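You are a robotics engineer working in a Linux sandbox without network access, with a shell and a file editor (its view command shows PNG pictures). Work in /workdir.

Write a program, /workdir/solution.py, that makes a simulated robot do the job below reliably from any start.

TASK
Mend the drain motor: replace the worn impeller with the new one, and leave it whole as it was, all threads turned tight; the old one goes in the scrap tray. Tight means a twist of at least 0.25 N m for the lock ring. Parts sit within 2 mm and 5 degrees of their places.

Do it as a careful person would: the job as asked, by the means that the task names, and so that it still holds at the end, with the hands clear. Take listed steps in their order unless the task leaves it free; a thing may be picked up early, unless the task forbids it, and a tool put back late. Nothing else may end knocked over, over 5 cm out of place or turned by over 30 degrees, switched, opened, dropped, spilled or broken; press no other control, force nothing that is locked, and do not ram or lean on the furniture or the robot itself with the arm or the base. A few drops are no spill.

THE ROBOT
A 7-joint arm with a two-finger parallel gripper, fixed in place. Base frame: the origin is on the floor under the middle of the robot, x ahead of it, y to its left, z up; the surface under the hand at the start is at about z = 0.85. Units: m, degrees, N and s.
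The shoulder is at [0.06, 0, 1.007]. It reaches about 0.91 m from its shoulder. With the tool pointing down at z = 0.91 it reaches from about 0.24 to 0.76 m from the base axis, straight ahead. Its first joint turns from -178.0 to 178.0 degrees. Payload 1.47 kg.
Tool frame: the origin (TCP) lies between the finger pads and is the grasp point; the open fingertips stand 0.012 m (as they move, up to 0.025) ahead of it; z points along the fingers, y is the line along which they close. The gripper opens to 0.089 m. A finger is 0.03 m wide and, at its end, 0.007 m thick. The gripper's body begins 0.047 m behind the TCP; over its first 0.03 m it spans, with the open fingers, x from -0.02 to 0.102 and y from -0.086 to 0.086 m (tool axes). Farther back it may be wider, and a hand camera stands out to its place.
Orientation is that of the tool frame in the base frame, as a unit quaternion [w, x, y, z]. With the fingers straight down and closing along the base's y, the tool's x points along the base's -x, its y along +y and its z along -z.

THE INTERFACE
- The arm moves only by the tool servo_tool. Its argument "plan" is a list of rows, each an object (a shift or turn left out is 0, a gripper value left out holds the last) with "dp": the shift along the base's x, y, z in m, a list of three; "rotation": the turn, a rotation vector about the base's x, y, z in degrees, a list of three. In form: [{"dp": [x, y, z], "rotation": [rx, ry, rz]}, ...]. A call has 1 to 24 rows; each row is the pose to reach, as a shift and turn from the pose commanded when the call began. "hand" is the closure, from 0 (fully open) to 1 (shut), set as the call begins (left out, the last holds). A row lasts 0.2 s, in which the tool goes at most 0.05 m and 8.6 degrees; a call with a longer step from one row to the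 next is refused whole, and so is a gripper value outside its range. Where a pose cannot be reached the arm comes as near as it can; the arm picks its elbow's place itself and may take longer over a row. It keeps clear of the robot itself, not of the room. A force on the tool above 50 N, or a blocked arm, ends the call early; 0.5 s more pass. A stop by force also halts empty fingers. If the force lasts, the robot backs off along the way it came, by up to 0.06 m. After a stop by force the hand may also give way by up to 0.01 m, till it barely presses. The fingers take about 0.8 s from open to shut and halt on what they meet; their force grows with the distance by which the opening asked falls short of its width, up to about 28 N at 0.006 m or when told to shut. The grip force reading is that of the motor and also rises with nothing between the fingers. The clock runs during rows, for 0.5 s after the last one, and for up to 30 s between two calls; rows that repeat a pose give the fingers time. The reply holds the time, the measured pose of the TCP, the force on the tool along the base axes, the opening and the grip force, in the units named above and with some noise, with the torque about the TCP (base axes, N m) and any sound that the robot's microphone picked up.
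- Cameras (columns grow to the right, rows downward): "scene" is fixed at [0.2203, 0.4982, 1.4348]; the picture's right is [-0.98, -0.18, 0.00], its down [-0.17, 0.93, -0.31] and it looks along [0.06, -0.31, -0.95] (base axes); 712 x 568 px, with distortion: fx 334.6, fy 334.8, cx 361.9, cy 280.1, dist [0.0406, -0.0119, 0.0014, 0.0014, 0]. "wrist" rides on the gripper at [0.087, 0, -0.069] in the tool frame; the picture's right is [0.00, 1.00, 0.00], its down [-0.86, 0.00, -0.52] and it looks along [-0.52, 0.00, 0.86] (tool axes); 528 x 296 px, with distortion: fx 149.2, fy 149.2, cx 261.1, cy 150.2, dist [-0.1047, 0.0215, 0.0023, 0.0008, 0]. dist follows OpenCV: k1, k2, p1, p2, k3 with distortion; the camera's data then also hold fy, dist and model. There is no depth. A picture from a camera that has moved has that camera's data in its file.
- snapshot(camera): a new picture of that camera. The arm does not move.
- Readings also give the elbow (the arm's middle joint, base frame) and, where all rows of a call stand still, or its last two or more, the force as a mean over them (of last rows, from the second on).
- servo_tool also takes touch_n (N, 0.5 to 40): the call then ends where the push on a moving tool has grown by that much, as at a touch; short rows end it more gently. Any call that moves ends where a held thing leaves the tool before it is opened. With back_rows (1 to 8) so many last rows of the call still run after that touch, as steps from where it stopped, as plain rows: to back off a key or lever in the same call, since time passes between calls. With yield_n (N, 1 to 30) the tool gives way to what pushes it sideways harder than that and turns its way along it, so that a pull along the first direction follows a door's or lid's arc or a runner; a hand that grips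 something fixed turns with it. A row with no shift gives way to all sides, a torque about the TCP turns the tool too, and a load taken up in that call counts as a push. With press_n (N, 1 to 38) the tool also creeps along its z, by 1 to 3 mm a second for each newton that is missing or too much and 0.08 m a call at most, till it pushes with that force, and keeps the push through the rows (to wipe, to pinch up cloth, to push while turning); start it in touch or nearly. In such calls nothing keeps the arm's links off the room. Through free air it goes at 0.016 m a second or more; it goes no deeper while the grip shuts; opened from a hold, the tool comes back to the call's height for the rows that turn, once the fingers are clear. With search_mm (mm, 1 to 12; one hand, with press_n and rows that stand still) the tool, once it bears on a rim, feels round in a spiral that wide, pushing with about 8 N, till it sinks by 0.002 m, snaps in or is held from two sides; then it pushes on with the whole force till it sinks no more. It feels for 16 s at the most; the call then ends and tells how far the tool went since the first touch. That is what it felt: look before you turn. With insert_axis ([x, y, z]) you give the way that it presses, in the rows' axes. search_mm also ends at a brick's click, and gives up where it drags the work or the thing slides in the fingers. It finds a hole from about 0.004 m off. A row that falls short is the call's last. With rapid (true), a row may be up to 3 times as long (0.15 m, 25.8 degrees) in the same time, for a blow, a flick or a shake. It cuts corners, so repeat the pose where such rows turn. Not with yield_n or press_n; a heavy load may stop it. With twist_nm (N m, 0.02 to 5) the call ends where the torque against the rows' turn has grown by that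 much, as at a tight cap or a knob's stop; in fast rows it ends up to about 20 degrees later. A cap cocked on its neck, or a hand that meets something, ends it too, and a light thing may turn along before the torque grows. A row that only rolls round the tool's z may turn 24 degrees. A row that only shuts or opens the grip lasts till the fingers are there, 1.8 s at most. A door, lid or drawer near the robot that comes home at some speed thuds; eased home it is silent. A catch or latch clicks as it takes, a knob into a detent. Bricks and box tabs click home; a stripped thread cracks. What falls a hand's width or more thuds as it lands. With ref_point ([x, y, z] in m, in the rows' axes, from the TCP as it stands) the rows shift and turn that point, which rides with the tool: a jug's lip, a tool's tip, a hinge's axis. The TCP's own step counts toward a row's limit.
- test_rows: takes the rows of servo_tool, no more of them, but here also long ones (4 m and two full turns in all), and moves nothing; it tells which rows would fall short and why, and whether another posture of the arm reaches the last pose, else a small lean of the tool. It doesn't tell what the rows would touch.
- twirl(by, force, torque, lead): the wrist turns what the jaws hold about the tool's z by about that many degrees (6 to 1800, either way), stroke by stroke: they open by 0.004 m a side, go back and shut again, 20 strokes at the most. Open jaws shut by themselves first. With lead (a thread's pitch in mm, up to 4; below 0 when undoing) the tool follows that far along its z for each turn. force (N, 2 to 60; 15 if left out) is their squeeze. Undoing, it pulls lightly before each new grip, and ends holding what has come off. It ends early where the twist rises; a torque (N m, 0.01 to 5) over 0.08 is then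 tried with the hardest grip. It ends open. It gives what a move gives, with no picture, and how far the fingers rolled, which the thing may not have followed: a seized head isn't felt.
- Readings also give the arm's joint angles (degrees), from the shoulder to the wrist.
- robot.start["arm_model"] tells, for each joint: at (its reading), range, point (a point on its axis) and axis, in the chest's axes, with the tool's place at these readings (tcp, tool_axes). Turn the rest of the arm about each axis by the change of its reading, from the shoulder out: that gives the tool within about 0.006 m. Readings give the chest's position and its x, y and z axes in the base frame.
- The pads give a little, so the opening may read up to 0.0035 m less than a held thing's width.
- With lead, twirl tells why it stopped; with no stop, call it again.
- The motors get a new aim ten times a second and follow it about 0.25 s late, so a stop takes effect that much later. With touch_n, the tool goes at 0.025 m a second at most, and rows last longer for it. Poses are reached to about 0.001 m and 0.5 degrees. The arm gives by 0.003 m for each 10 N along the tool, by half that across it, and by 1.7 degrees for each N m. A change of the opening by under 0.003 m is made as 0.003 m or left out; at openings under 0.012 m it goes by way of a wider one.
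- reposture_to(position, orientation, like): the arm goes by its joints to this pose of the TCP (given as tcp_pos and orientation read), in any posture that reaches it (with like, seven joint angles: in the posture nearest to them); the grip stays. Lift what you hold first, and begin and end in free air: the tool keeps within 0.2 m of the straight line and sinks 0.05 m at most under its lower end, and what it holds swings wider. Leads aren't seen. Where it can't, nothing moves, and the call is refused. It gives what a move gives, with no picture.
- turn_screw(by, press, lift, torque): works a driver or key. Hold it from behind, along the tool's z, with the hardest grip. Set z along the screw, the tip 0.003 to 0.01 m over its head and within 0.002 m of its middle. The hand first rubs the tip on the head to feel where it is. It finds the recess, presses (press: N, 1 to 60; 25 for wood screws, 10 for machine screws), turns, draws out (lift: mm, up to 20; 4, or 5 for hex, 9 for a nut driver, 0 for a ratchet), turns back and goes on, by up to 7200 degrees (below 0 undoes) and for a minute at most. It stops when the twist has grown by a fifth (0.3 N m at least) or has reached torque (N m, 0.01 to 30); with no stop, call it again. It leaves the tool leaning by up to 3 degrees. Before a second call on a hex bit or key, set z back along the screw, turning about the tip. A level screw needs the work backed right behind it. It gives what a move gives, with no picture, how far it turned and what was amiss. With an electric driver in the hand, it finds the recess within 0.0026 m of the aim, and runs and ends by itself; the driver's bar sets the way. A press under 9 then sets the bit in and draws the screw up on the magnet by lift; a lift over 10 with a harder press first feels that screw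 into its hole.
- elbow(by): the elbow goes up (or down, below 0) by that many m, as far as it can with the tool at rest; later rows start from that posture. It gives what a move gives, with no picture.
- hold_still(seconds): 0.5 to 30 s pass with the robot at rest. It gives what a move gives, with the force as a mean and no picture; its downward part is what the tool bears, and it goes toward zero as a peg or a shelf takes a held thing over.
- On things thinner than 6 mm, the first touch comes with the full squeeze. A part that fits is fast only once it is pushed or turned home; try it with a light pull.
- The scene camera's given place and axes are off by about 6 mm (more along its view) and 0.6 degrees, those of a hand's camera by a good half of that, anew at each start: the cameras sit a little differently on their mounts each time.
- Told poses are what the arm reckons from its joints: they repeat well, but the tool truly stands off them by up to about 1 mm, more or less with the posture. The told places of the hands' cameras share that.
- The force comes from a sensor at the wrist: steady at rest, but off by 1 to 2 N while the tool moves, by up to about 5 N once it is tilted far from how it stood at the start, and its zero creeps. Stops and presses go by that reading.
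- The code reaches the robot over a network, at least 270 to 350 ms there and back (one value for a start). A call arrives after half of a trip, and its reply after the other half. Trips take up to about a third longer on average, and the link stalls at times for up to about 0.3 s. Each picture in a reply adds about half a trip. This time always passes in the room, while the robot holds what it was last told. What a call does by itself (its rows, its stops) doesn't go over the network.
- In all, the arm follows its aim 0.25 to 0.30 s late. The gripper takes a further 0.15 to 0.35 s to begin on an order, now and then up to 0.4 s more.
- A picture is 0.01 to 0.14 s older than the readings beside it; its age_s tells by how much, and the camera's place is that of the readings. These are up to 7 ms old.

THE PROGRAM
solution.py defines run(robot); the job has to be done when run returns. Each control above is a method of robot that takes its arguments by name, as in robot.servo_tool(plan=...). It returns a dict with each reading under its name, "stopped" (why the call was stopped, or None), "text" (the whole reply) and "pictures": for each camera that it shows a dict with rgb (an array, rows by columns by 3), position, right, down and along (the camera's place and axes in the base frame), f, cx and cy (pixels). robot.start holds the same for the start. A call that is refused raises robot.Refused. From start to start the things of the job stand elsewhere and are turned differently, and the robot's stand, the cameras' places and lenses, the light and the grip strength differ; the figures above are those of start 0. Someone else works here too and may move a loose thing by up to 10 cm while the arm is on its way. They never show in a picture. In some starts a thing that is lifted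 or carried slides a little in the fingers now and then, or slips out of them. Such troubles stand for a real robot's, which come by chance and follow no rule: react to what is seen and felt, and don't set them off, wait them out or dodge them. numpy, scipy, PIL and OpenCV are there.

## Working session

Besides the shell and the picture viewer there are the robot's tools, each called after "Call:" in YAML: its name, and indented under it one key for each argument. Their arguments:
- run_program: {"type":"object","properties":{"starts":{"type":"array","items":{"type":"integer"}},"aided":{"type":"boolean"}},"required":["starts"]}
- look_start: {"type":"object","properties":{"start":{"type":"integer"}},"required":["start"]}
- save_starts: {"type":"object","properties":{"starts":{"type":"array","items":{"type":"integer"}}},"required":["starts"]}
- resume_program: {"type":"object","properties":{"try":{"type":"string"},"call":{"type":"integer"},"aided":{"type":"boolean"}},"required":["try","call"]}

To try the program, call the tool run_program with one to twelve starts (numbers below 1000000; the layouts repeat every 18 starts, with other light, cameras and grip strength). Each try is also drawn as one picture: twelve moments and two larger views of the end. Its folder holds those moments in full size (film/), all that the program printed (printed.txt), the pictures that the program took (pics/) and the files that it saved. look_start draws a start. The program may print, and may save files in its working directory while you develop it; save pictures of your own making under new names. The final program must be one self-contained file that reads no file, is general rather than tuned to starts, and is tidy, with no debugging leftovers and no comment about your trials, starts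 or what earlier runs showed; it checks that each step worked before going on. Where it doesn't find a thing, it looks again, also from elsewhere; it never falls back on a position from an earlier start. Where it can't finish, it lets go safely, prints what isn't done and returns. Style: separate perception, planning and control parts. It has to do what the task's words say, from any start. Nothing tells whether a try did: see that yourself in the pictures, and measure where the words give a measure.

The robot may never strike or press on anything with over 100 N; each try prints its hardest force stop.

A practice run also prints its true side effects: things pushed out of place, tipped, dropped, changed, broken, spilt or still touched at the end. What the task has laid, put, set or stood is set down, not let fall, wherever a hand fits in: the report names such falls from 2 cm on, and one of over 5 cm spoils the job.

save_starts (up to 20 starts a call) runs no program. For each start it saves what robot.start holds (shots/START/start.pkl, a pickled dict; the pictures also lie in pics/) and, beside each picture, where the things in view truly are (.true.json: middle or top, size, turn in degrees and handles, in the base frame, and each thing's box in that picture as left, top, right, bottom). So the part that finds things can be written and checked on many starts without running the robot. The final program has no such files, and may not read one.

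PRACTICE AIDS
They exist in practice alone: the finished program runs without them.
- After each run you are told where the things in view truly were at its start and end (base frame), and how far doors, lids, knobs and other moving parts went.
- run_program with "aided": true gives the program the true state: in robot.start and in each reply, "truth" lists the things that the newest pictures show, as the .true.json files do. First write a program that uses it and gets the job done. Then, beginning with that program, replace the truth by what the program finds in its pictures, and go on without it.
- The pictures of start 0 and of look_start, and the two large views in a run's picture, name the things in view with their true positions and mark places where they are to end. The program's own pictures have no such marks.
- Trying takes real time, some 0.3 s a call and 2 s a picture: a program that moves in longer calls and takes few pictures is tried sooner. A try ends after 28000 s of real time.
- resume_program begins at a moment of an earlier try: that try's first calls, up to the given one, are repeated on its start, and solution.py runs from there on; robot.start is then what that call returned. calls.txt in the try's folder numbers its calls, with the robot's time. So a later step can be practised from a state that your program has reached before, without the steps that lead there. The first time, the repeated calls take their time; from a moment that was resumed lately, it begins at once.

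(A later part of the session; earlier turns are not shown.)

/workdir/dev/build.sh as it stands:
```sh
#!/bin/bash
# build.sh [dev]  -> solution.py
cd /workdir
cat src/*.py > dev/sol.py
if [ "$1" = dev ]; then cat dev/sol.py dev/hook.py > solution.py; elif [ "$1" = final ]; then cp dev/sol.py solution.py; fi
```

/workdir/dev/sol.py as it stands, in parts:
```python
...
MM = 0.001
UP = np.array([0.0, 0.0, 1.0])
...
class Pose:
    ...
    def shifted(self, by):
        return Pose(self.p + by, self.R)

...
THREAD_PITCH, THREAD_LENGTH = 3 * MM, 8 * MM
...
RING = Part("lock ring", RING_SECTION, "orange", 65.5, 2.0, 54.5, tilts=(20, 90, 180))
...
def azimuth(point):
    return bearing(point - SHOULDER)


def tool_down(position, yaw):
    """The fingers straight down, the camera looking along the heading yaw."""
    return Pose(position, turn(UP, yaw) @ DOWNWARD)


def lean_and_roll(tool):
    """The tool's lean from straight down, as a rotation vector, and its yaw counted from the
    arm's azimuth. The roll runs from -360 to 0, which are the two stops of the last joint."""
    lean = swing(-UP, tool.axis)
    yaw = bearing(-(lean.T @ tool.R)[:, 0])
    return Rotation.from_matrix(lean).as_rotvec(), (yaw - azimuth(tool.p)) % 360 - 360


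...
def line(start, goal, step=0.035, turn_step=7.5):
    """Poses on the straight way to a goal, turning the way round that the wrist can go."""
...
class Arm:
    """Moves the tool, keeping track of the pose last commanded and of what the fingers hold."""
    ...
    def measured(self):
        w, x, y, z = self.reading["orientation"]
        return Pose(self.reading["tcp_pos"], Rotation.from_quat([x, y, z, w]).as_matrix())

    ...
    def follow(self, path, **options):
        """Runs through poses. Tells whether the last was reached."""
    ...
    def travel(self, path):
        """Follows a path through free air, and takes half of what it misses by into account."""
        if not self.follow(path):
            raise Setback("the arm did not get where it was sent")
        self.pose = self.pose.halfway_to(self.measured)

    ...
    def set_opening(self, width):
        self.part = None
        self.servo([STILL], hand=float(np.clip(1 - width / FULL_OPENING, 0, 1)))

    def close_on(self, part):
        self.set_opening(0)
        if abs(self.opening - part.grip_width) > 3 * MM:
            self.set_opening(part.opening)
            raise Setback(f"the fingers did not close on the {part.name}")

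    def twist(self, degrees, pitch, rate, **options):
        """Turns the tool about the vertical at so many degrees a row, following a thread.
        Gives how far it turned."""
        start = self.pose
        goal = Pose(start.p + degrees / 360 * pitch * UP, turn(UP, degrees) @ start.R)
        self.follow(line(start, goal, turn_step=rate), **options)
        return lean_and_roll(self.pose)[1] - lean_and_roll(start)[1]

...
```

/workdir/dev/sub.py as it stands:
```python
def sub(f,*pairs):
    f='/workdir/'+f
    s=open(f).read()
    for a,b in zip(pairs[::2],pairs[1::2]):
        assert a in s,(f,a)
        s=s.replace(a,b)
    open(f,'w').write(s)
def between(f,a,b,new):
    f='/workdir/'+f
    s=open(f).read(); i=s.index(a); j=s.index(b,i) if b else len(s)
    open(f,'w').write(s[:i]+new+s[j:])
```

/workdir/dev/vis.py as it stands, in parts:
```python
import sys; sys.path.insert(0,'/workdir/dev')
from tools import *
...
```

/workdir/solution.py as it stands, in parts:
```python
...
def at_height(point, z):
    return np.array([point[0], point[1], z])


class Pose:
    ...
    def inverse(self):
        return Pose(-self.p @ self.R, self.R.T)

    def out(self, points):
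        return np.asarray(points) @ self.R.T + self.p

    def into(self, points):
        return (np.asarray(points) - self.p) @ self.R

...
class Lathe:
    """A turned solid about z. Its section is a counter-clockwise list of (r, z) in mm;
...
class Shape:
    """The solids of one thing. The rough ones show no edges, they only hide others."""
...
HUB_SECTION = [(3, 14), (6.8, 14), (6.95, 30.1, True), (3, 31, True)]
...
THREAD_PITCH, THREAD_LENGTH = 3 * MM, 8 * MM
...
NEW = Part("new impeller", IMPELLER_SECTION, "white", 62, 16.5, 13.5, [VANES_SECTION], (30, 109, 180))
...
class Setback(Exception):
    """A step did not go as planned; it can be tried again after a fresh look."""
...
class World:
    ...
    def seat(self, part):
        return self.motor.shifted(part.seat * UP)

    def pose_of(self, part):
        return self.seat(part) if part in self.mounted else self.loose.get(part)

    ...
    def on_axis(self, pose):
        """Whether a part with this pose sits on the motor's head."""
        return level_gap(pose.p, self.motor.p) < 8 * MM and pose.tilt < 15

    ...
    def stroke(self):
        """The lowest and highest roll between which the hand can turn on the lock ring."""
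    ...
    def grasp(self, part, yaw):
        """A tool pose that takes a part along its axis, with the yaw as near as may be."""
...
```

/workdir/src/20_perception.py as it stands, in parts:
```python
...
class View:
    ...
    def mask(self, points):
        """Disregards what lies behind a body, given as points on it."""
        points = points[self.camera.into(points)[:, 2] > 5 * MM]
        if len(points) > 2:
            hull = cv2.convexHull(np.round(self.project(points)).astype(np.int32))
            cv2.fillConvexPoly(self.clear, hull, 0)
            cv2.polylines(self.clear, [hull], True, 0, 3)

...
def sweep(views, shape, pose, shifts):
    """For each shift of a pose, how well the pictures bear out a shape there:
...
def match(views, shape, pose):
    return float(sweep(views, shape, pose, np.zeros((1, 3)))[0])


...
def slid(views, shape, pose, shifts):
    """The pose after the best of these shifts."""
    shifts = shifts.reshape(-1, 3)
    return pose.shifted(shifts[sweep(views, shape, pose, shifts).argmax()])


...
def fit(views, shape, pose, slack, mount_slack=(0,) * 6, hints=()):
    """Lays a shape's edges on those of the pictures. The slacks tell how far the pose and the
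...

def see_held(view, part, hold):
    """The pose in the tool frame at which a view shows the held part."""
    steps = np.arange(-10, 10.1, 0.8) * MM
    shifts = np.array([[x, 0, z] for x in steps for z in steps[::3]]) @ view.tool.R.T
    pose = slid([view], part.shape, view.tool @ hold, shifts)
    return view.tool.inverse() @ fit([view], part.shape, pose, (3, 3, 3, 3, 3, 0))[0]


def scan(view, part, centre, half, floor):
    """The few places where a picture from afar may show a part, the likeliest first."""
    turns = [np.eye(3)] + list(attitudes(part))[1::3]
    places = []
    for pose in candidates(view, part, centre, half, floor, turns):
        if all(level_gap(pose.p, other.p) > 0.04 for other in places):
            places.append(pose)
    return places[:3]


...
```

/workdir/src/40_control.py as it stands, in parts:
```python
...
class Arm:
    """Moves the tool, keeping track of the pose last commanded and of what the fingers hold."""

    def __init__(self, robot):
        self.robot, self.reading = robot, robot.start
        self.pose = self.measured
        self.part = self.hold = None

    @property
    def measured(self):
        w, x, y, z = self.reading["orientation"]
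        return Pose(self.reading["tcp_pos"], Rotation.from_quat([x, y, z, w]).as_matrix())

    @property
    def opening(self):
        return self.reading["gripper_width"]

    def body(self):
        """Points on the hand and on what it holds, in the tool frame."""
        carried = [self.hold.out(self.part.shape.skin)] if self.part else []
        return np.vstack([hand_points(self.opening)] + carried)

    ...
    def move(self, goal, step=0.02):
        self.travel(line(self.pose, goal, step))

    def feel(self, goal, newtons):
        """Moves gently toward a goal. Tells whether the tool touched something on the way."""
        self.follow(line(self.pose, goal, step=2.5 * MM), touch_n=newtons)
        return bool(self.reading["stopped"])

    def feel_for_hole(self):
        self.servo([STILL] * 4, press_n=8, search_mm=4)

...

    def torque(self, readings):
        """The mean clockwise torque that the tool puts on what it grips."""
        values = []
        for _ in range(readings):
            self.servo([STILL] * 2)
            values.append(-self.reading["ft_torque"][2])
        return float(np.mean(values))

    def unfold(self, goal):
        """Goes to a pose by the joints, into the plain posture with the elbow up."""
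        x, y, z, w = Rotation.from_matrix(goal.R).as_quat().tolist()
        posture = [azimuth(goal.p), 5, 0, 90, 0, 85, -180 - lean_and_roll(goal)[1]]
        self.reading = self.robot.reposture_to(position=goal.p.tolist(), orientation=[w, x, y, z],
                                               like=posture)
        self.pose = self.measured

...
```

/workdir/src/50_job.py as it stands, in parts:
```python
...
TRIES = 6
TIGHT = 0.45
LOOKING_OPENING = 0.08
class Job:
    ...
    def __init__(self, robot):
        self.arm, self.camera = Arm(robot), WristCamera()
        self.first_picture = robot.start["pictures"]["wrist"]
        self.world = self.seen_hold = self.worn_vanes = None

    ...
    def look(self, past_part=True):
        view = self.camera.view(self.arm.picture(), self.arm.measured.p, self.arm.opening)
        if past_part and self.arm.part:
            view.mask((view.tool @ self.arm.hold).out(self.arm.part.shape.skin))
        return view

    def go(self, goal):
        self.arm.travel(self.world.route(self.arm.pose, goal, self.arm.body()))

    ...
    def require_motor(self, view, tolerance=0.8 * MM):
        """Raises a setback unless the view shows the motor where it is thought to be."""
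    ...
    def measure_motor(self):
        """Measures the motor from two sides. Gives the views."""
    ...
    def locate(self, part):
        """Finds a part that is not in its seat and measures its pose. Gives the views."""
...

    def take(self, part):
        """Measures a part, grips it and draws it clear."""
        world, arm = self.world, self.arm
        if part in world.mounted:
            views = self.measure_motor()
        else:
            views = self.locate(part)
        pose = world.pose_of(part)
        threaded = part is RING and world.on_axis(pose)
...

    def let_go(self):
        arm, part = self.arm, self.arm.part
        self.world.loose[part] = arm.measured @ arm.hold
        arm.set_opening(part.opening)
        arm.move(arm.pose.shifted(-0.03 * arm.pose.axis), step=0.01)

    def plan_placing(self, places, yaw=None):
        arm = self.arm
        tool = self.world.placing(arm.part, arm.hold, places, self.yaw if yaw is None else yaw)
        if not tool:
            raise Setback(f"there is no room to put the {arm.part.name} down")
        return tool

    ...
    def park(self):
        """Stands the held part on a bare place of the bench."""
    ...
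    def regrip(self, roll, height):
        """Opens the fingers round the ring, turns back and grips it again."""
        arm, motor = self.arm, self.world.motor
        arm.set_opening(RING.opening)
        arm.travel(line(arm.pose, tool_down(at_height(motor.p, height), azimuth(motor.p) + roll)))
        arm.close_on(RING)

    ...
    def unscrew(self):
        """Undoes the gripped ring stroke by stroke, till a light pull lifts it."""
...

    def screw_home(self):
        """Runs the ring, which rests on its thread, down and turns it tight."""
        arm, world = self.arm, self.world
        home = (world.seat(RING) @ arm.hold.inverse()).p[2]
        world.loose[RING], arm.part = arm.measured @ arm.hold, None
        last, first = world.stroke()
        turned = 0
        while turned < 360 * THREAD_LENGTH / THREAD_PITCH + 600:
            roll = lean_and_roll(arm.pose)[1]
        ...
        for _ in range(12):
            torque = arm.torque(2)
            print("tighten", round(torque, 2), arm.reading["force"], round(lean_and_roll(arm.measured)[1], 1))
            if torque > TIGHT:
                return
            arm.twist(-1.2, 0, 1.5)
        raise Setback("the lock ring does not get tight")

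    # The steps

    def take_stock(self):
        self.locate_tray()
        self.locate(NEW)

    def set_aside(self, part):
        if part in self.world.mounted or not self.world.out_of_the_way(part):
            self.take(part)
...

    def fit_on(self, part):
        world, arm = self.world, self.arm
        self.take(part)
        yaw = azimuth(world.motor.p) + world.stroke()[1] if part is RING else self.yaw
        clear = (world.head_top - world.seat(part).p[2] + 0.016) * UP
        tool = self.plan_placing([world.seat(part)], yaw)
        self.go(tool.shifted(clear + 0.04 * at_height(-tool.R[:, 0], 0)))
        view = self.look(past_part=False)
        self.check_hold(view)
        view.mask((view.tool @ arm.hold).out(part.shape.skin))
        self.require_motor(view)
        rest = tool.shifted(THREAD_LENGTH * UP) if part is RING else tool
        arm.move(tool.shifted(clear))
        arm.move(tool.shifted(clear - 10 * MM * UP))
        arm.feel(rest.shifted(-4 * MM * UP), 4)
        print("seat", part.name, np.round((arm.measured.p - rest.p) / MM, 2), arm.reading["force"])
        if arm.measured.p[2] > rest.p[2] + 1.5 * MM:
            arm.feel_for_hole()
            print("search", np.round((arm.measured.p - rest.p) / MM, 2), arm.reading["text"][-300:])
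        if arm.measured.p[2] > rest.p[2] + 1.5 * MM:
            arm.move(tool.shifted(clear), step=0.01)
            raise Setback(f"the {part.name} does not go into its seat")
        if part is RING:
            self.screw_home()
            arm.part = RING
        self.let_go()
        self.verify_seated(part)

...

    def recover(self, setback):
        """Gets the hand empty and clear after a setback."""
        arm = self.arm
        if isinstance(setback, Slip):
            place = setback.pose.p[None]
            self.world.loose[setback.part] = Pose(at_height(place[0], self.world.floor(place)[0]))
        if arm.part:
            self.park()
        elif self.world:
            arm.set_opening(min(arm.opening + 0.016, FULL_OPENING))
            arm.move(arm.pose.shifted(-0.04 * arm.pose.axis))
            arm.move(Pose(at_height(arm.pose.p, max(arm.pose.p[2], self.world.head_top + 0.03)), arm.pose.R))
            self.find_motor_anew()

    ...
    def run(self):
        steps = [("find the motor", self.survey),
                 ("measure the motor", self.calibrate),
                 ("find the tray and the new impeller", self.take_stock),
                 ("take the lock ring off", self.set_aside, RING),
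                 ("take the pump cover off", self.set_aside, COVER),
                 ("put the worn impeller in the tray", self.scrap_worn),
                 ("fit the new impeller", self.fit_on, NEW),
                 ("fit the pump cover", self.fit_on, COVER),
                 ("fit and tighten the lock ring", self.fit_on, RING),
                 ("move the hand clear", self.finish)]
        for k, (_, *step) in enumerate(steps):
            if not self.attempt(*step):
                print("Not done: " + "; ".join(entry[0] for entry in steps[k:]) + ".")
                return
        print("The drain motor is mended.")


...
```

Call:
resume_program:
  try: "015_start0"
  call: 235
  aided: true

```text
start 0: the program ran to its end; ended at 615 s after 49 calls; force stops 0; side effects: dp ring is still touched; picture: runs/016_start0/film.png
truly, at the start (base frame, m): drain motor body middle [0.419, 0.479, 0.901], turned -62.0 degrees; new impeller middle [0.454, 0.348, 0.876], turned -135.0 degrees; pump cover middle [0.419, 0.479, 0.952], turned -62.0 degrees; lock ring middle [0.419, 0.479, 0.935], turned -62.0 degrees; worn impeller middle [0.419, 0.479, 0.938], turned -62.0 degrees; scrap top [0.576, 0.342, 0.865], turned -44.0 degrees; drain motor board middle [0.409, 0.502, 0.855], turned -44.0 degrees; scrap tray middle [0.576, 0.342, 0.872], turned -44.0 degrees; leaflet middle [0.436, 0.719, 0.997], turned -45.0 degrees
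truly, at the end (base frame, m): drain motor body middle [0.419, 0.479, 0.901], turned -63.0 degrees; pump cover middle [0.419, 0.479, 0.952], turned -59.0 degrees; lock ring middle [0.419, 0.479, 0.935], turned -3.0 degrees; worn impeller middle [0.577, 0.343, 0.88], turned -60.0 degrees; drain motor board middle [0.409, 0.502, 0.855], turned -44.0 degrees; scrap tray middle [0.576, 0.342, 0.872], turned -44.0 degrees; leaflet middle [0.436, 0.719, 0.997], turned -45.0 degrees; press ram middle [0.686, 0.587, 0.998], slid to -0.0 (shut 0.0, open 0.052); laundry brush middle [0.127, 0.735, 0.871], turned -35.0 degrees; ultrasonic timer middle [0.829, 0.384, 0.896], turned to 0.0 degrees (shut 0.0, open 270.0)
truly, parts that move: press ram slides from 0 (shut) to 52 (open) mm: -0 at the start, -0 to -0 on the way, -0 at the end; ultrasonic timer turns from 0 (shut) to 270 (open) degrees: 0 at the start, 0 to 0 on the way, 0 at the end
418.9 479.5 951. ] w 0.0556 F [0.0, 0.7, 3.5] T 0.22 
creep roll -98.7 cmd -99.3 [419.1 479.4 950.7] w 0.0551 F [0.6, 1.6, 3.5] T 0.28 
   still roll -98.8 cmd -99.3 [419.  479.4 950.7] w 0.0551 F [-1.5, -0.8, 6.1] T 0.11 
creep roll -99.8 cmd -100.8 [419.3 479.2 950.4] w 0.0551 F [0.0, 1.2, 4.8] T 0.32 
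   still roll -100.2 cmd -100.8 [419.3 479.2 950.4] w 0.0551 F [-1.2, -0.1, 5.9] T 0.17 
creep roll -101.4 cmd -102.3 [419.5 479.1 950.2] w 0.0551 F [-0.4, 0.6, 4.4] T 0.28 
   still roll -101.8 cmd -102.3 [419.4 479.1 950.1] w 0.0551 F [-1.3, -0.2, 4.9] T 0.09 
creep roll -103.2 cmd -103.8 [419.7 478.9 949.9] w 0.0548 F [0.0, 1.0, 3.3] T 0.23 
   still roll -103.5 cmd -103.8 [419.7 478.9 949.9] w 0.0548 F [-0.5, 1.1, 3.4] T 0.05 
creep roll -104.9 cmd -105.3 [419.5 478.8 949.8] w 0.0543 F [-0.2, -0.4, 4.7] T 0.17 
   still roll -105.2 cmd -105.3 [419.5 478.9 949.7] w 0.0543 F [-0.8, -1.1, 5.7] T 0.01 
    drain motor body [0.419, 0.479, 0.901] -63.0
    pump cover [0.419, 0.48, 0.952] -60.0
    lock ring [0.419, 0.479, 0.935] -11.0
open roll -105.3 cmd -105.3 [419.7 478.9 947.7] w 0.0707 F [0.2, 0.0, 0.3] T -0.01 
    drain motor body [0.419, 0.479, 0.901] -63.0
    pump cover [0.419, 0.48, 0.952] -60.0
    lock ring [0.419, 0.479, 0.935] -11.0
closed roll -105.4 cmd -105.3 [419.7 479.  948. ] w 0.0543 F [-0.8, -1.3, 2.5] T -0.12 
undo roll -105.3 cmd -104.7 [419.7 478.9 947.9] w 0.0543 F [1.0, 2.1, -0.2] T -0.41 
undo roll -104.7 cmd -104.1 [419.6 479.  947.8] w 0.0543 F [-1.1, -0.6, 0.5] T -0.34 
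undo roll -104.2 cmd -103.5 [419.6 479.  947.7] w 0.0543 F [0.5, 0.9, 0.3] T -0.36 
undo roll -103.7 cmd -102.9 [419.6 479.  947.7] w 0.0543 F [0.0, 0.5, 1.1] T -0.3 
undo roll -102.8 cmd -102.3 [419.6 479.  947.7] w 0.0543 F [-0.6, -0.7, 0.5] T -0.24 
undo roll -102.0 cmd -101.7 [419.6 479.  947.7] w 0.0543 F [-0.6, -0.9, 1.7] T -0.23 
undo roll -101.3 cmd -101.1 [419.6 479.  947.7] w 0.0543 F [-1.3, -1.5, 1.5] T -0.26 
undo roll -101.0 cmd -100.5 [419.6 479.  947.7] w 0.0543 F [-1.4, -1.3, 1.8] T -0.2 
undo roll -100.2 cmd -99.9 [419.6 479.  947.7] w 0.0543 F [-0.1, 0.0, 0.3] T -0.11 
undo roll -99.3 cmd -99.3 [419.6 479.  947.7] w 0.0543 F [-1.0, -2.0, 2.1] T -0.16 
undo roll -98.9 cmd -98.7 [419.6 479.  947.8] w 0.0543 F [0.9, 1.3, 0.5] T -0.11 
undo roll -98.4 cmd -98.1 [419.6 479.  947.8] w 0.0543 F [0.5, 0.8, 0.7] T -0.15 
    drain motor body [0.419, 0.479, 0.901] -63.0
    pump cover [0.419, 0.479, 0.952] -59.0
    lock ring [0.419, 0.479, 0.935] -3.0
```

```bash
cd /workdir; head -50 runs/016_start0/printed.txt | cut -c1-300
```

```text
start roll -68.8 cmd -68.8 [419.4 478.6 952.2] w 0.0556 F [0.0, 0.1, 0.2] T 0.03 
    drain motor body [0.419, 0.479, 0.901] -62.0
    pump cover [0.419, 0.479, 0.952] -58.0
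    lock ring [0.419, 0.479, 0.936] 12.0
run roll -84.3 cmd -84.3 [419.3 478.5 952.1] w 0.0556 F [-0.7, 0.2, 0.4] T -0.1 stopped in row 8: the torque grew by the amount asked; the c
time: 550.5
tcp_pos: [0.4193, 0.4785, 0.9521]
orientation: [0.0, 0.269, 0.963, 0.002]
force: [-0.7, 0.2, 0.4]
ft_torque: [-0.13, -0.04, -0.1]
gripper_width: 0.0556
grasp_force: 28.1
joint angles: [38.7, 26.7, 18.5, 85.2, -8.7, 69.3, -90.5]
elbow: [0.187, 0.123, 1.2469]
joints allow a turn about the tool's z of: [280.0, -90.0]
chest position: [0.0001, 0.0, 1.0069]
chest axes: [[1.0, 0.0, 0.0], [0.0, 1.0, 0.0], [0.0, 0.0, 1.0]]
stopped in row 8: the torque grew by the amount asked; the commanded pose is now the measured one
    drain motor body [0.419, 0.479, 0.901] -62.0
    pump cover [0.419, 0.479, 0.952] -58.0
    lock ring [0.419, 0.479, 0.935] -3.0
press roll -84.3 cmd -84.3 [419.4 478.5 952.1] w 0.0556 F [-1.9, -2.3, 5.8] T 0.05 
creep roll -85.4 cmd -85.8 [419.4 478.6 952.1] w 0.0556 F [-1.6, -2.3, 7.3] T 0.18 
   still roll -85.5 cmd -85.8 [419.4 478.6 952.1] w 0.0556 F [-1.8, -2.3, 7.2] T 0.1 
creep roll -86.7 cmd -87.3 [419.4 478.7 952.1] w 0.0556 F [-1.4, -2.5, 7.3] T 0.27 
   still roll -86.9 cmd -87.3 [419.4 478.7 952.1] w 0.0556 F [-1.7, -2.8, 7.4] T 0.18 
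creep roll -88.1 cmd -88.8 [419.4 478.8 952.1] w 0.0556 F [-2.3, -3.8, 8.4] T 0.32 
   still roll -88.3 cmd -88.8 [419.4 478.9 952.2] w 0.0556 F [-2.2, -3.3, 8.0] T 0.22 
creep roll -89.4 cmd -90.3 [419.4 478.9 952.2] w 0.0556 F [-1.4, -3.4, 7.6] T 0.44 
   still roll -89.7 cmd -90.3 [419.4 479.  952.2] w 0.0556 F [-1.1, -2.5, 7.1] T 0.31 
creep roll -91.1 cmd -91.8 [419.3 479.1 952. ] w 0.0556 F [-1.6, -3.4, 6.8] T 0.46 
   still roll -91.3 cmd -91.8 [419.3 479.1 952. ] w 0.0556 F [-2.4, -4.2, 8.0] T 0.23 
creep roll -92.4 cmd -93.3 [419.3 479.3 951.7] w 0.0556 F [-0.9, -1.4, 6.0] T 0.43 
   still roll -92.8 cmd -93.3 [419.3 479.3 951.7] w 0.0556 F [0.7, 1.2, 4.3] T 0.3 
creep roll -93.7 cmd -94.8 [419.1 479.4 951.5] w 0.0556 F [0.0, 0.3, 4.9] T 0.43 
   still roll -93.9 cmd -94.8 [419.1 479.4 951.5] w 0.0556 F [-0.8, -1.1, 6.4] T 0.23 
creep roll -95.6 cmd -96.3 [419.2 479.4 951.2] w 0.0556 F [-0.3, -0.9, 5.0] T 0.32 
   still roll -95.9 cmd -96.3 [419.2 479.4 951.2] w 0.0556 F [0.1, -0.3, 5.3] T 0.22 
creep roll -97.2 cmd -97.8 [418.9 479.5 951.1] w 0.0556 F [-0.4, -0.6, 5.4] T 0.37 
   still roll -97.5 cmd -97.8 [418.9 479.5 951. ] w 0.0556 F [0.0, 0.7, 3.5] T 0.22 
creep roll -98.7 cmd -99.3 [419.1 479.4 950.7] w 0.0551 F [0.6, 1.6, 3.5] T 0.28 
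   still roll -98.8 cmd -99.3 [419.  479.4 950.7] w 0.0551 F [-1.5, -0.8, 6.1] T 0.11 
creep roll -99.8 cmd -100.8 [419.3 479.2 950.4] w 0.0551 F [0.0, 1.2, 4.8] T 0.32 
   still roll -100.2 cmd -100.8 [419.3 479.2 950.4] w 0.0551 F [-1.2, -0.1, 5.9] T 0.17 
creep roll -101.4 cmd -102.3 [419.5 479.1 950.2] w 0.0551 F [-0.4, 0.6, 4.4] T 0.28 
   still roll -101.8 cmd -102.3 [419.4 479.1 950.1] w 0.0551 F [-1.3, -0.2, 4.9] T 0.09 
creep roll -103.2 cmd -103.8 [419.7 478.9 949.9] w 0.0548 F [0.0, 1.0, 3.3] T 0.23 
   still roll -103.5 cmd -103.8 [419.7 478.9 949.9] w 0.0548 F [-0.5, 1.1, 3.4] T 0.05 
creep roll -104.9 cmd -105.3 [419.5 478.8 949.8] w 0.0543 F [-0.2, -0.4, 4.7] T 0.17 
   still roll -105.2 cmd -105.3 [419.5 478.9 949.7] w 0.0543 F [-0.8, -1.1, 5.7] T 0.01 
```

```bash
cd /workdir; cat > tmp/exp1.py <<'EOF'

np.set_printoptions(precision=2, suppress=True, linewidth=170)
def run(robot):
    arm = Arm(robot)
    def show(tag):
        r = arm.reading
        print(tag, 'roll %.1f' % lean_and_roll(arm.measured)[1], 'cmd %.1f' % lean_and_roll(arm.pose)[1], np.round(arm.measured.p*1000,1), 'w', r['gripper_width'], 'F', r['force'], 'T', r['ft_torque'][2], (r['stopped'] or '')[:40])
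    def truth():
        rep = robot.snapshot(camera='wrist')
        print('   ', [(t['name'][:5], t['centre'][:2], t['yaw']) for t in rep['truth'] if t['name'] in ('drain motor body', 'lock ring', 'pump cover')])
    p0 = arm.pose.p.copy()
    arm.twist(-45, THREAD_PITCH, 2.5, twist_nm=0.15); show('run')
    truth()
    for press, rate, T, roll in ((4, 1.0, 0.38, -60), (0, 1.0, 0.38, -65), (4, 2.0, 0.38, -70), (4, 1.0, 0.5, -75)):
        print('press', press, 'rate', rate, 'T', T)
        arm.set_opening(RING.opening)
        arm.travel(line(arm.pose, tool_down(p0, azimuth(p0) + roll)))
        arm.close_on(RING); show('closed')
        arm.follow([arm.pose.shifted(-press * MM * UP)]); show('press')
        arm.twist(-20, 0, rate, twist_nm=T - arm.reading['ft_torque'][2]); show('tight')
        truth()
        arm.set_opening(RING.opening)
        arm.travel(line(arm.pose, tool_down(p0, azimuth(p0) + roll - 20)))
        arm.close_on(RING)
        ts = []
        for k in range(10):
            arm.twist(1.2, 0, 1.5); ts.append(arm.reading['ft_torque'][2])
        print('undo', ts)
        truth()
EOF
cat dev/sol.py tmp/exp1.py > solution.py
```

```text
(no output)
```

Call:
resume_program:
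  try: "015_start0"
  call: 235
  aided: true

```text
start 0: the program ran to its end; ended at 667 s after 82 calls; force stops 0; side effects: dp ring is still touched; picture: runs/017_start0/film.png
truly, at the start (base frame, m): drain motor body middle [0.419, 0.479, 0.901], turned -62.0 degrees; new impeller middle [0.454, 0.348, 0.876], turned -135.0 degrees; pump cover middle [0.419, 0.479, 0.952], turned -62.0 degrees; lock ring middle [0.419, 0.479, 0.935], turned -62.0 degrees; worn impeller middle [0.419, 0.479, 0.938], turned -62.0 degrees; scrap top [0.576, 0.342, 0.865], turned -44.0 degrees; drain motor board middle [0.409, 0.502, 0.855], turned -44.0 degrees; scrap tray middle [0.576, 0.342, 0.872], turned -44.0 degrees; leaflet middle [0.436, 0.719, 0.997], turned -45.0 degrees
truly, at the end (base frame, m): drain motor body middle [0.419, 0.479, 0.901], turned -62.0 degrees; pump cover middle [0.419, 0.479, 0.952], turned -56.0 degrees; lock ring middle [0.419, 0.479, 0.935], turned 3.0 degrees; worn impeller middle [0.577, 0.343, 0.88], turned -60.0 degrees; drain motor board middle [0.409, 0.502, 0.855], turned -44.0 degrees; scrap tray middle [0.576, 0.342, 0.872], turned -44.0 degrees; leaflet middle [0.436, 0.719, 0.997], turned -45.0 degrees; press ram middle [0.686, 0.587, 0.998], slid to -0.0 (shut 0.0, open 0.052); laundry brush middle [0.127, 0.735, 0.871], turned -35.0 degrees; ultrasonic timer middle [0.829, 0.384, 0.896], turned to 0.0 degrees (shut 0.0, open 270.0)
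truly, parts that move: press ram slides from 0 (shut) to 52 (open) mm: -0 at the start, -0 to -0 on the way, -0 at the end; ultrasonic timer turns from 0 (shut) to 270 (open) degrees: 0 at the start, 0 to 0 on the way, 0 at the end
n', [0.419, 0.479], -62.0), ('pump ', [0.419, 0.479], -58.0), ('lock ', [0.419, 0.479], -3.0)]
press 4 rate 1.0 T 0.38
closed roll -59.5 cmd -59.8 [419.4 478.7 952.8] w 0.0556 F [-0.3, -0.4, 2.6] T 0.0 
press roll -59.5 cmd -59.8 [419.3 478.7 952.8] w 0.0556 F [-1.2, -2.0, 6.8] T -0.02 
tight roll -75.7 cmd -75.7 [419.7 478.5 951.3] w 0.0537 F [-0.5, -0.4, 1.9] T -0.16 stopped in row 19: the torque grew by th
    [('drain', [0.419, 0.479], -63.0), ('pump ', [0.419, 0.479], -58.0), ('lock ', [0.419, 0.479], -8.0)]
undo [-0.12, -0.14, -0.31, -0.2, -0.19, -0.15, -0.13, -0.09, -0.07, -0.03]
    [('drain', [0.419, 0.479], -62.0), ('pump ', [0.419, 0.479], -58.0), ('lock ', [0.419, 0.479], 2.0)]
press 0 rate 1.0 T 0.38
closed roll -64.8 cmd -64.8 [419.4 478.8 952.1] w 0.054 F [-0.1, -0.4, 0.3] T -0.03 
press roll -64.8 cmd -64.8 [419.4 478.9 952.1] w 0.054 F [0.3, -0.1, 0.2] T -0.03 
tight roll -74.9 cmd -74.9 [419.3 478.9 952.1] w 0.054 F [-0.8, -1.3, 2.5] T -0.08 stopped in row 12: the torque grew by th
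    [('drain', [0.419, 0.479], -62.0), ('pump ', [0.419, 0.479], -58.0), ('lock ', [0.419, 0.479], -8.0)]
undo [-0.33, -0.31, -0.27, -0.22, -0.16, -0.13, -0.13, -0.2, -0.18, -0.18]
    [('drain', [0.419, 0.479], -62.0), ('pump ', [0.419, 0.479], -57.0), ('lock ', [0.419, 0.479], -4.0)]
press 4 rate 2.0 T 0.38
closed roll -70.1 cmd -70.0 [420.  478.5 952.5] w 0.054 F [-0.3, 0.1, 0.1] T -0.06 
press roll -70.1 cmd -70.0 [420.  478.5 952.5] w 0.054 F [-1.7, -2.6, 6.4] T -0.06 
tight roll -75.2 cmd -75.2 [420.3 478.4 952.5] w 0.054 F [-0.3, -0.9, 1.1] T -0.22 stopped in row 4: the torque grew by the
    [('drain', [0.419, 0.479], -62.0), ('pump ', [0.419, 0.479], -57.0), ('lock ', [0.419, 0.479], -8.0)]
undo [-0.3, -0.25, -0.22, -0.13, -0.1, -0.1, 0.0, -0.05, 0.02, -0.02]
    [('drain', [0.419, 0.479], -62.0), ('pump ', [0.419, 0.479], -56.0), ('lock ', [0.419, 0.479], 4.0)]
press 4 rate 1.0 T 0.5
closed roll -74.9 cmd -74.9 [419.2 478.7 952.1] w 0.0551 F [0.1, -0.1, 0.5] T 0.01 
press roll -74.9 cmd -74.9 [419.2 478.8 952.1] w 0.0551 F [-1.0, -2.4, 6.2] T 0.01 
tight roll -87.1 cmd -87.1 [419.2 478.9 952. ] w 0.0551 F [-0.8, -1.7, 2.7] T -0.1 stopped in row 14: the torque grew by th
    [('drain', [0.419, 0.479], -62.0), ('pump ', [0.419, 0.479], -57.0), ('lock ', [0.419, 0.479], -9.0)]
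undo [-0.3, -0.23, -0.17, -0.17, -0.13, -0.12, -0.09, -0.05, -0.04, -0.04]
    [('drain', [0.419, 0.479], -62.0), ('pump ', [0.419, 0.479], -56.0), ('lock ', [0.419, 0.479], 3.0)]
```

```bash
cd /workdir; cat runs/017_start0/printed.txt | cut -c1-200
```

```text
run roll -84.5 cmd -84.5 [419.3 478.5 952.1] w 0.0556 F [-0.7, -0.5, 0.5] T -0.13 stopped in row 8: the torque grew by the
    [('drain', [0.419, 0.479], -62.0), ('pump ', [0.419, 0.479], -58.0), ('lock ', [0.419, 0.479], -3.0)]
press 4 rate 1.0 T 0.38
closed roll -59.5 cmd -59.8 [419.4 478.7 952.8] w 0.0556 F [-0.3, -0.4, 2.6] T 0.0 
press roll -59.5 cmd -59.8 [419.3 478.7 952.8] w 0.0556 F [-1.2, -2.0, 6.8] T -0.02 
tight roll -75.7 cmd -75.7 [419.7 478.5 951.3] w 0.0537 F [-0.5, -0.4, 1.9] T -0.16 stopped in row 19: the torque grew by th
    [('drain', [0.419, 0.479], -63.0), ('pump ', [0.419, 0.479], -58.0), ('lock ', [0.419, 0.479], -8.0)]
undo [-0.12, -0.14, -0.31, -0.2, -0.19, -0.15, -0.13, -0.09, -0.07, -0.03]
    [('drain', [0.419, 0.479], -62.0), ('pump ', [0.419, 0.479], -58.0), ('lock ', [0.419, 0.479], 2.0)]
press 0 rate 1.0 T 0.38
closed roll -64.8 cmd -64.8 [419.4 478.8 952.1] w 0.054 F [-0.1, -0.4, 0.3] T -0.03 
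press roll -64.8 cmd -64.8 [419.4 478.9 952.1] w 0.054 F [0.3, -0.1, 0.2] T -0.03 
tight roll -74.9 cmd -74.9 [419.3 478.9 952.1] w 0.054 F [-0.8, -1.3, 2.5] T -0.08 stopped in row 12: the torque grew by th
    [('drain', [0.419, 0.479], -62.0), ('pump ', [0.419, 0.479], -58.0), ('lock ', [0.419, 0.479], -8.0)]
undo [-0.33, -0.31, -0.27, -0.22, -0.16, -0.13, -0.13, -0.2, -0.18, -0.18]
    [('drain', [0.419, 0.479], -62.0), ('pump ', [0.419, 0.479], -57.0), ('lock ', [0.419, 0.479], -4.0)]
press 4 rate 2.0 T 0.38
closed roll -70.1 cmd -70.0 [420.  478.5 952.5] w 0.054 F [-0.3, 0.1, 0.1] T -0.06 
press roll -70.1 cmd -70.0 [420.  478.5 952.5] w 0.054 F [-1.7, -2.6, 6.4] T -0.06 
tight roll -75.2 cmd -75.2 [420.3 478.4 952.5] w 0.054 F [-0.3, -0.9, 1.1] T -0.22 stopped in row 4: the torque grew by the
    [('drain', [0.419, 0.479], -62.0), ('pump ', [0.419, 0.479], -57.0), ('lock ', [0.419, 0.479], -8.0)]
undo [-0.3, -0.25, -0.22, -0.13, -0.1, -0.1, 0.0, -0.05, 0.02, -0.02]
    [('drain', [0.419, 0.479], -62.0), ('pump ', [0.419, 0.479], -56.0), ('lock ', [0.419, 0.479], 4.0)]
press 4 rate 1.0 T 0.5
closed roll -74.9 cmd -74.9 [419.2 478.7 952.1] w 0.0551 F [0.1, -0.1, 0.5] T 0.01 
press roll -74.9 cmd -74.9 [419.2 478.8 952.1] w 0.0551 F [-1.0, -2.4, 6.2] T 0.01 
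tight roll -87.1 cmd -87.1 [419.2 478.9 952. ] w 0.0551 F [-0.8, -1.7, 2.7] T -0.1 stopped in row 14: the torque grew by th
    [('drain', [0.419, 0.479], -62.0), ('pump ', [0.419, 0.479], -57.0), ('lock ', [0.419, 0.479], -9.0)]
undo [-0.3, -0.23, -0.17, -0.17, -0.13, -0.12, -0.09, -0.05, -0.04, -0.04]
    [('drain', [0.419, 0.479], -62.0), ('pump ', [0.419, 0.479], -56.0), ('lock ', [0.419, 0.479], 3.0)]
```

```bash
cd /workdir; cat > tmp/e1.py <<'EOF'
import sys; sys.path.insert(0,'/workdir/dev')
from sub import *
between('src/40_control.py', '    def torque(self', '    def unfold', '''    @property
    def torque(self):
        """The clockwise torque that the tool puts on what it grips."""
        return self.reading["ft_torque"][2]

''')
between('src/20_perception.py', 'def see_held', 'def scan', '''def see_held(view, part, hold):
    """How far along the fingers a view shows the held part to be from its hold, and how well."""
    slides = np.arange(-4, 20, 0.2) * MM
    scores = sweep([view], part.shape, view.tool @ hold, np.outer(slides, view.tool.axis))
    return slides[scores.argmax()], scores.max()


''')
between('src/50_job.py', '    def take(self', '    def let_go', '''    def grip(self, part):
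        """Measures a part and closes the fingers on it. Gives its pose in the tool frame."""
        world, arm = self.world, self.arm
        if part in world.mounted:
            self.measure_motor()
        else:
            self.locate(part)
        pose = world.pose_of(part)
        threaded = part is RING and world.on_axis(pose)
        tool = world.grasp(part, azimuth(pose.p) + world.stroke()[0] if threaded else self.yaw)
        if not tool:
            raise Setback(f"there is no room to grip the {part.name}")
        self.go(tool.shifted(-0.05 * tool.axis))
        arm.set_opening(part.opening)
        view = self.look()
        if part in world.mounted:
            self.require_motor(view, 1.5 * MM)
        elif match([view], part.shape, pose) < 0.25:
            raise Setback(f"the {part.name} has moved")
        arm.move(tool.shifted(-0.035 * tool.axis))
        if arm.feel(tool, 5):
            raise Setback(f"the fingers met something beside the {part.name}")
        arm.close_on(part)
        hold = tool.inverse() @ pose
        hold.p[[0, 2]] = arm.measured.into(pose.p)[[0, 2]]
        return hold

    def take(self, part):
        """Grips a part and draws it clear. Tells whether it stood upright."""
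        world, arm = self.world, self.arm
        hold, pose = self.grip(part), world.pose_of(part)
        if part is RING and world.on_axis(pose):
            self.unscrew()
        if part in world.mounted:
            world.mounted.remove(part)
        world.loose.pop(part, None)
        arm.part, arm.hold = part, hold
        self.first_seen = see_held(self.look(past_part=False), part, hold)
        rise = max(world.head_top - pose.p[2], 0) if world.on_axis(pose) else 0
        if arm.feel(arm.pose.shifted((rise + 8 * MM) * UP), 12):
            raise Setback(f"the {part.name} does not come free")
        return pose.tilt < 4

    def check_hold(self, view):
        """Allows for the way that the held part has slid. Tells whether it looks as before."""
        arm, (before, clarity) = self.arm, self.first_seen
        slide, score = see_held(view, arm.part, arm.hold)
        print("hold", arm.part.name, round(before / MM, 1), round(slide / MM, 1), round(clarity, 2), round(score, 2))
        if score < 0.6 * clarity:
            return False
        if slide - before > 0.7 * MM:
            arm.hold = arm.hold.shifted([0, 0, slide - before])
        return True

''')
between('src/50_job.py', '    def screw_home', '    # The steps', '''    def run_down(self, home):
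        """Turns the gripped ring down its thread till it bears; home is the tool's height then."""
        arm = self.arm
        last, first = self.world.stroke()
        turned = 0
        while turned < 360 * THREAD_LENGTH / THREAD_PITCH + 600:
            roll = lean_and_roll(arm.pose)[1]
            if roll < last + 10:
                self.regrip(first, max(arm.pose.p[2], home + MM))
                continue
            near_home = arm.pose.p[2] < home + 3 * MM
            turned -= arm.twist(max(last - roll, -45 if near_home else -130), THREAD_PITCH,
                                2.5 if near_home else 7.5, twist_nm=0.15 if near_home else 0.25)
            if arm.reading["stopped"] or arm.torque > 0.15:
                print("screw", round(turned), round((arm.pose.p[2] - home) / MM, 1), arm.torque)
                if arm.pose.p[2] > home + 3 * MM:
                    raise Setback("the lock ring binds before it is home")
                return
        raise Setback("the lock ring does not take its thread")

    def tighten(self, home):
        """Turns the ring on in small steps, bearing down on the motor to keep it in place."""
        arm = self.arm
        first, most = self.world.stroke()[1], 0
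        for grip in range(5):
            self.regrip(first - 4 * grip, home + 0.5 * MM)
            arm.follow([arm.pose.shifted(-3 * MM * UP)])
            for _ in range(8):
                arm.twist(-2.5, 0, 1.3)
                print("tighten", arm.torque, arm.opening, arm.reading["force"])
                most = max(most, arm.torque)
                if most > TIGHT + 0.15 - 0.025 * grip:
                    return
        raise Setback("the lock ring does not get tight")

''')
between('src/50_job.py', '    def fit_on', '    def recover', '''    def seat_part(self, part):
        """Takes a part and lowers it into its seat, the lock ring onto its thread."""
        world, arm = self.world, self.arm
        if not self.take(part):
            self.park()
            if not self.take(part):
                raise Setback(f"the {part.name} does not stand upright")
        yaw = azimuth(world.motor.p) + world.stroke()[1] if part is RING else self.yaw
        clear = (world.head_top - world.seat(part).p[2] + 0.016) * UP
        tool = self.plan_placing([world.seat(part)], yaw)
        self.go(tool.shifted(clear + 0.04 * at_height(-tool.R[:, 0], 0)))
        view = self.look(past_part=False)
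        if not self.check_hold(view):
            raise Setback(f"the {part.name} has shifted in the fingers")
        view.mask((view.tool @ arm.hold).out(part.shape.skin))
        self.require_motor(view)
        tool = self.plan_placing([world.seat(part)], yaw)
        rest = tool.shifted(THREAD_LENGTH * UP) if part is RING else tool
        arm.move(tool.shifted(clear))
        arm.move(tool.shifted(clear - 10 * MM * UP))
        arm.feel(rest.shifted(-6 * MM * UP), 4 if part is RING else 7)
        print("seat", part.name, np.round((arm.measured.p - rest.p) / MM, 2), arm.reading["force"])
        if arm.measured.p[2] > rest.p[2] + 1.5 * MM:
            arm.feel_for_hole()
            print("search", np.round((arm.measured.p - rest.p) / MM, 2), arm.reading["text"][-300:])
        if arm.measured.p[2] > rest.p[2] + 1.5 * MM:
            arm.move(tool.shifted(clear), step=0.01)
            raise Setback(f"the {part.name} does not go into its seat")

    def fit_on(self, part):
        self.seat_part(part)
        self.let_go()
        self.verify_seated(part)

    def fit_ring(self):
        world, arm = self.world, self.arm
        self.seat_part(RING)
        home = (world.seat(RING) @ arm.hold.inverse()).p[2]
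        world.loose[RING], arm.part = arm.measured @ arm.hold, None
        self.run_down(home)
        self.tighten(home)
        arm.part = RING
        self.let_go()
        self.verify_seated(RING)

    def verify_seated(self, part):
        world = self.world
        placed = world.loose.pop(part)
        world.mounted.append(part)
        try:
            views = self.measure_motor()
            shape = Shape([Lathe(HUB_SECTION)]) if part is NEW else part.shape
            seen = fit(views, shape, world.seat(part), (2, 2, 3, 3, 3, 0))[0]
            print("seated", part.name, np.round((seen.p - world.seat(part).p) / MM, 2), round(seen.tilt, 1), round(match(views, shape, seen), 2))
            if (np.linalg.norm(seen.p - world.seat(part).p) > 1.6 * MM or seen.tilt > 4
                    or match(views, shape, seen) < 0.4):
                raise Setback(f"the {part.name} does not sit in its place")
        except Setback:
            world.mounted.remove(part)
            world.loose[part] = placed
            raise

''')
sub('src/50_job.py', 'TIGHT = 0.45', 'TIGHT = 0.25', 'self.world = self.seen_hold = self.worn_vanes = None', 'self.world = self.first_seen = None',
    '("fit and tighten the lock ring", self.fit_on, RING)', '("fit and tighten the lock ring", self.fit_ring)')
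EOF
python3 tmp/e1.py; dev/build.sh dev; python3 -c "
import ast;ast.parse(open('/workdir/solution.py').read())"
```

```text
(no output)
```

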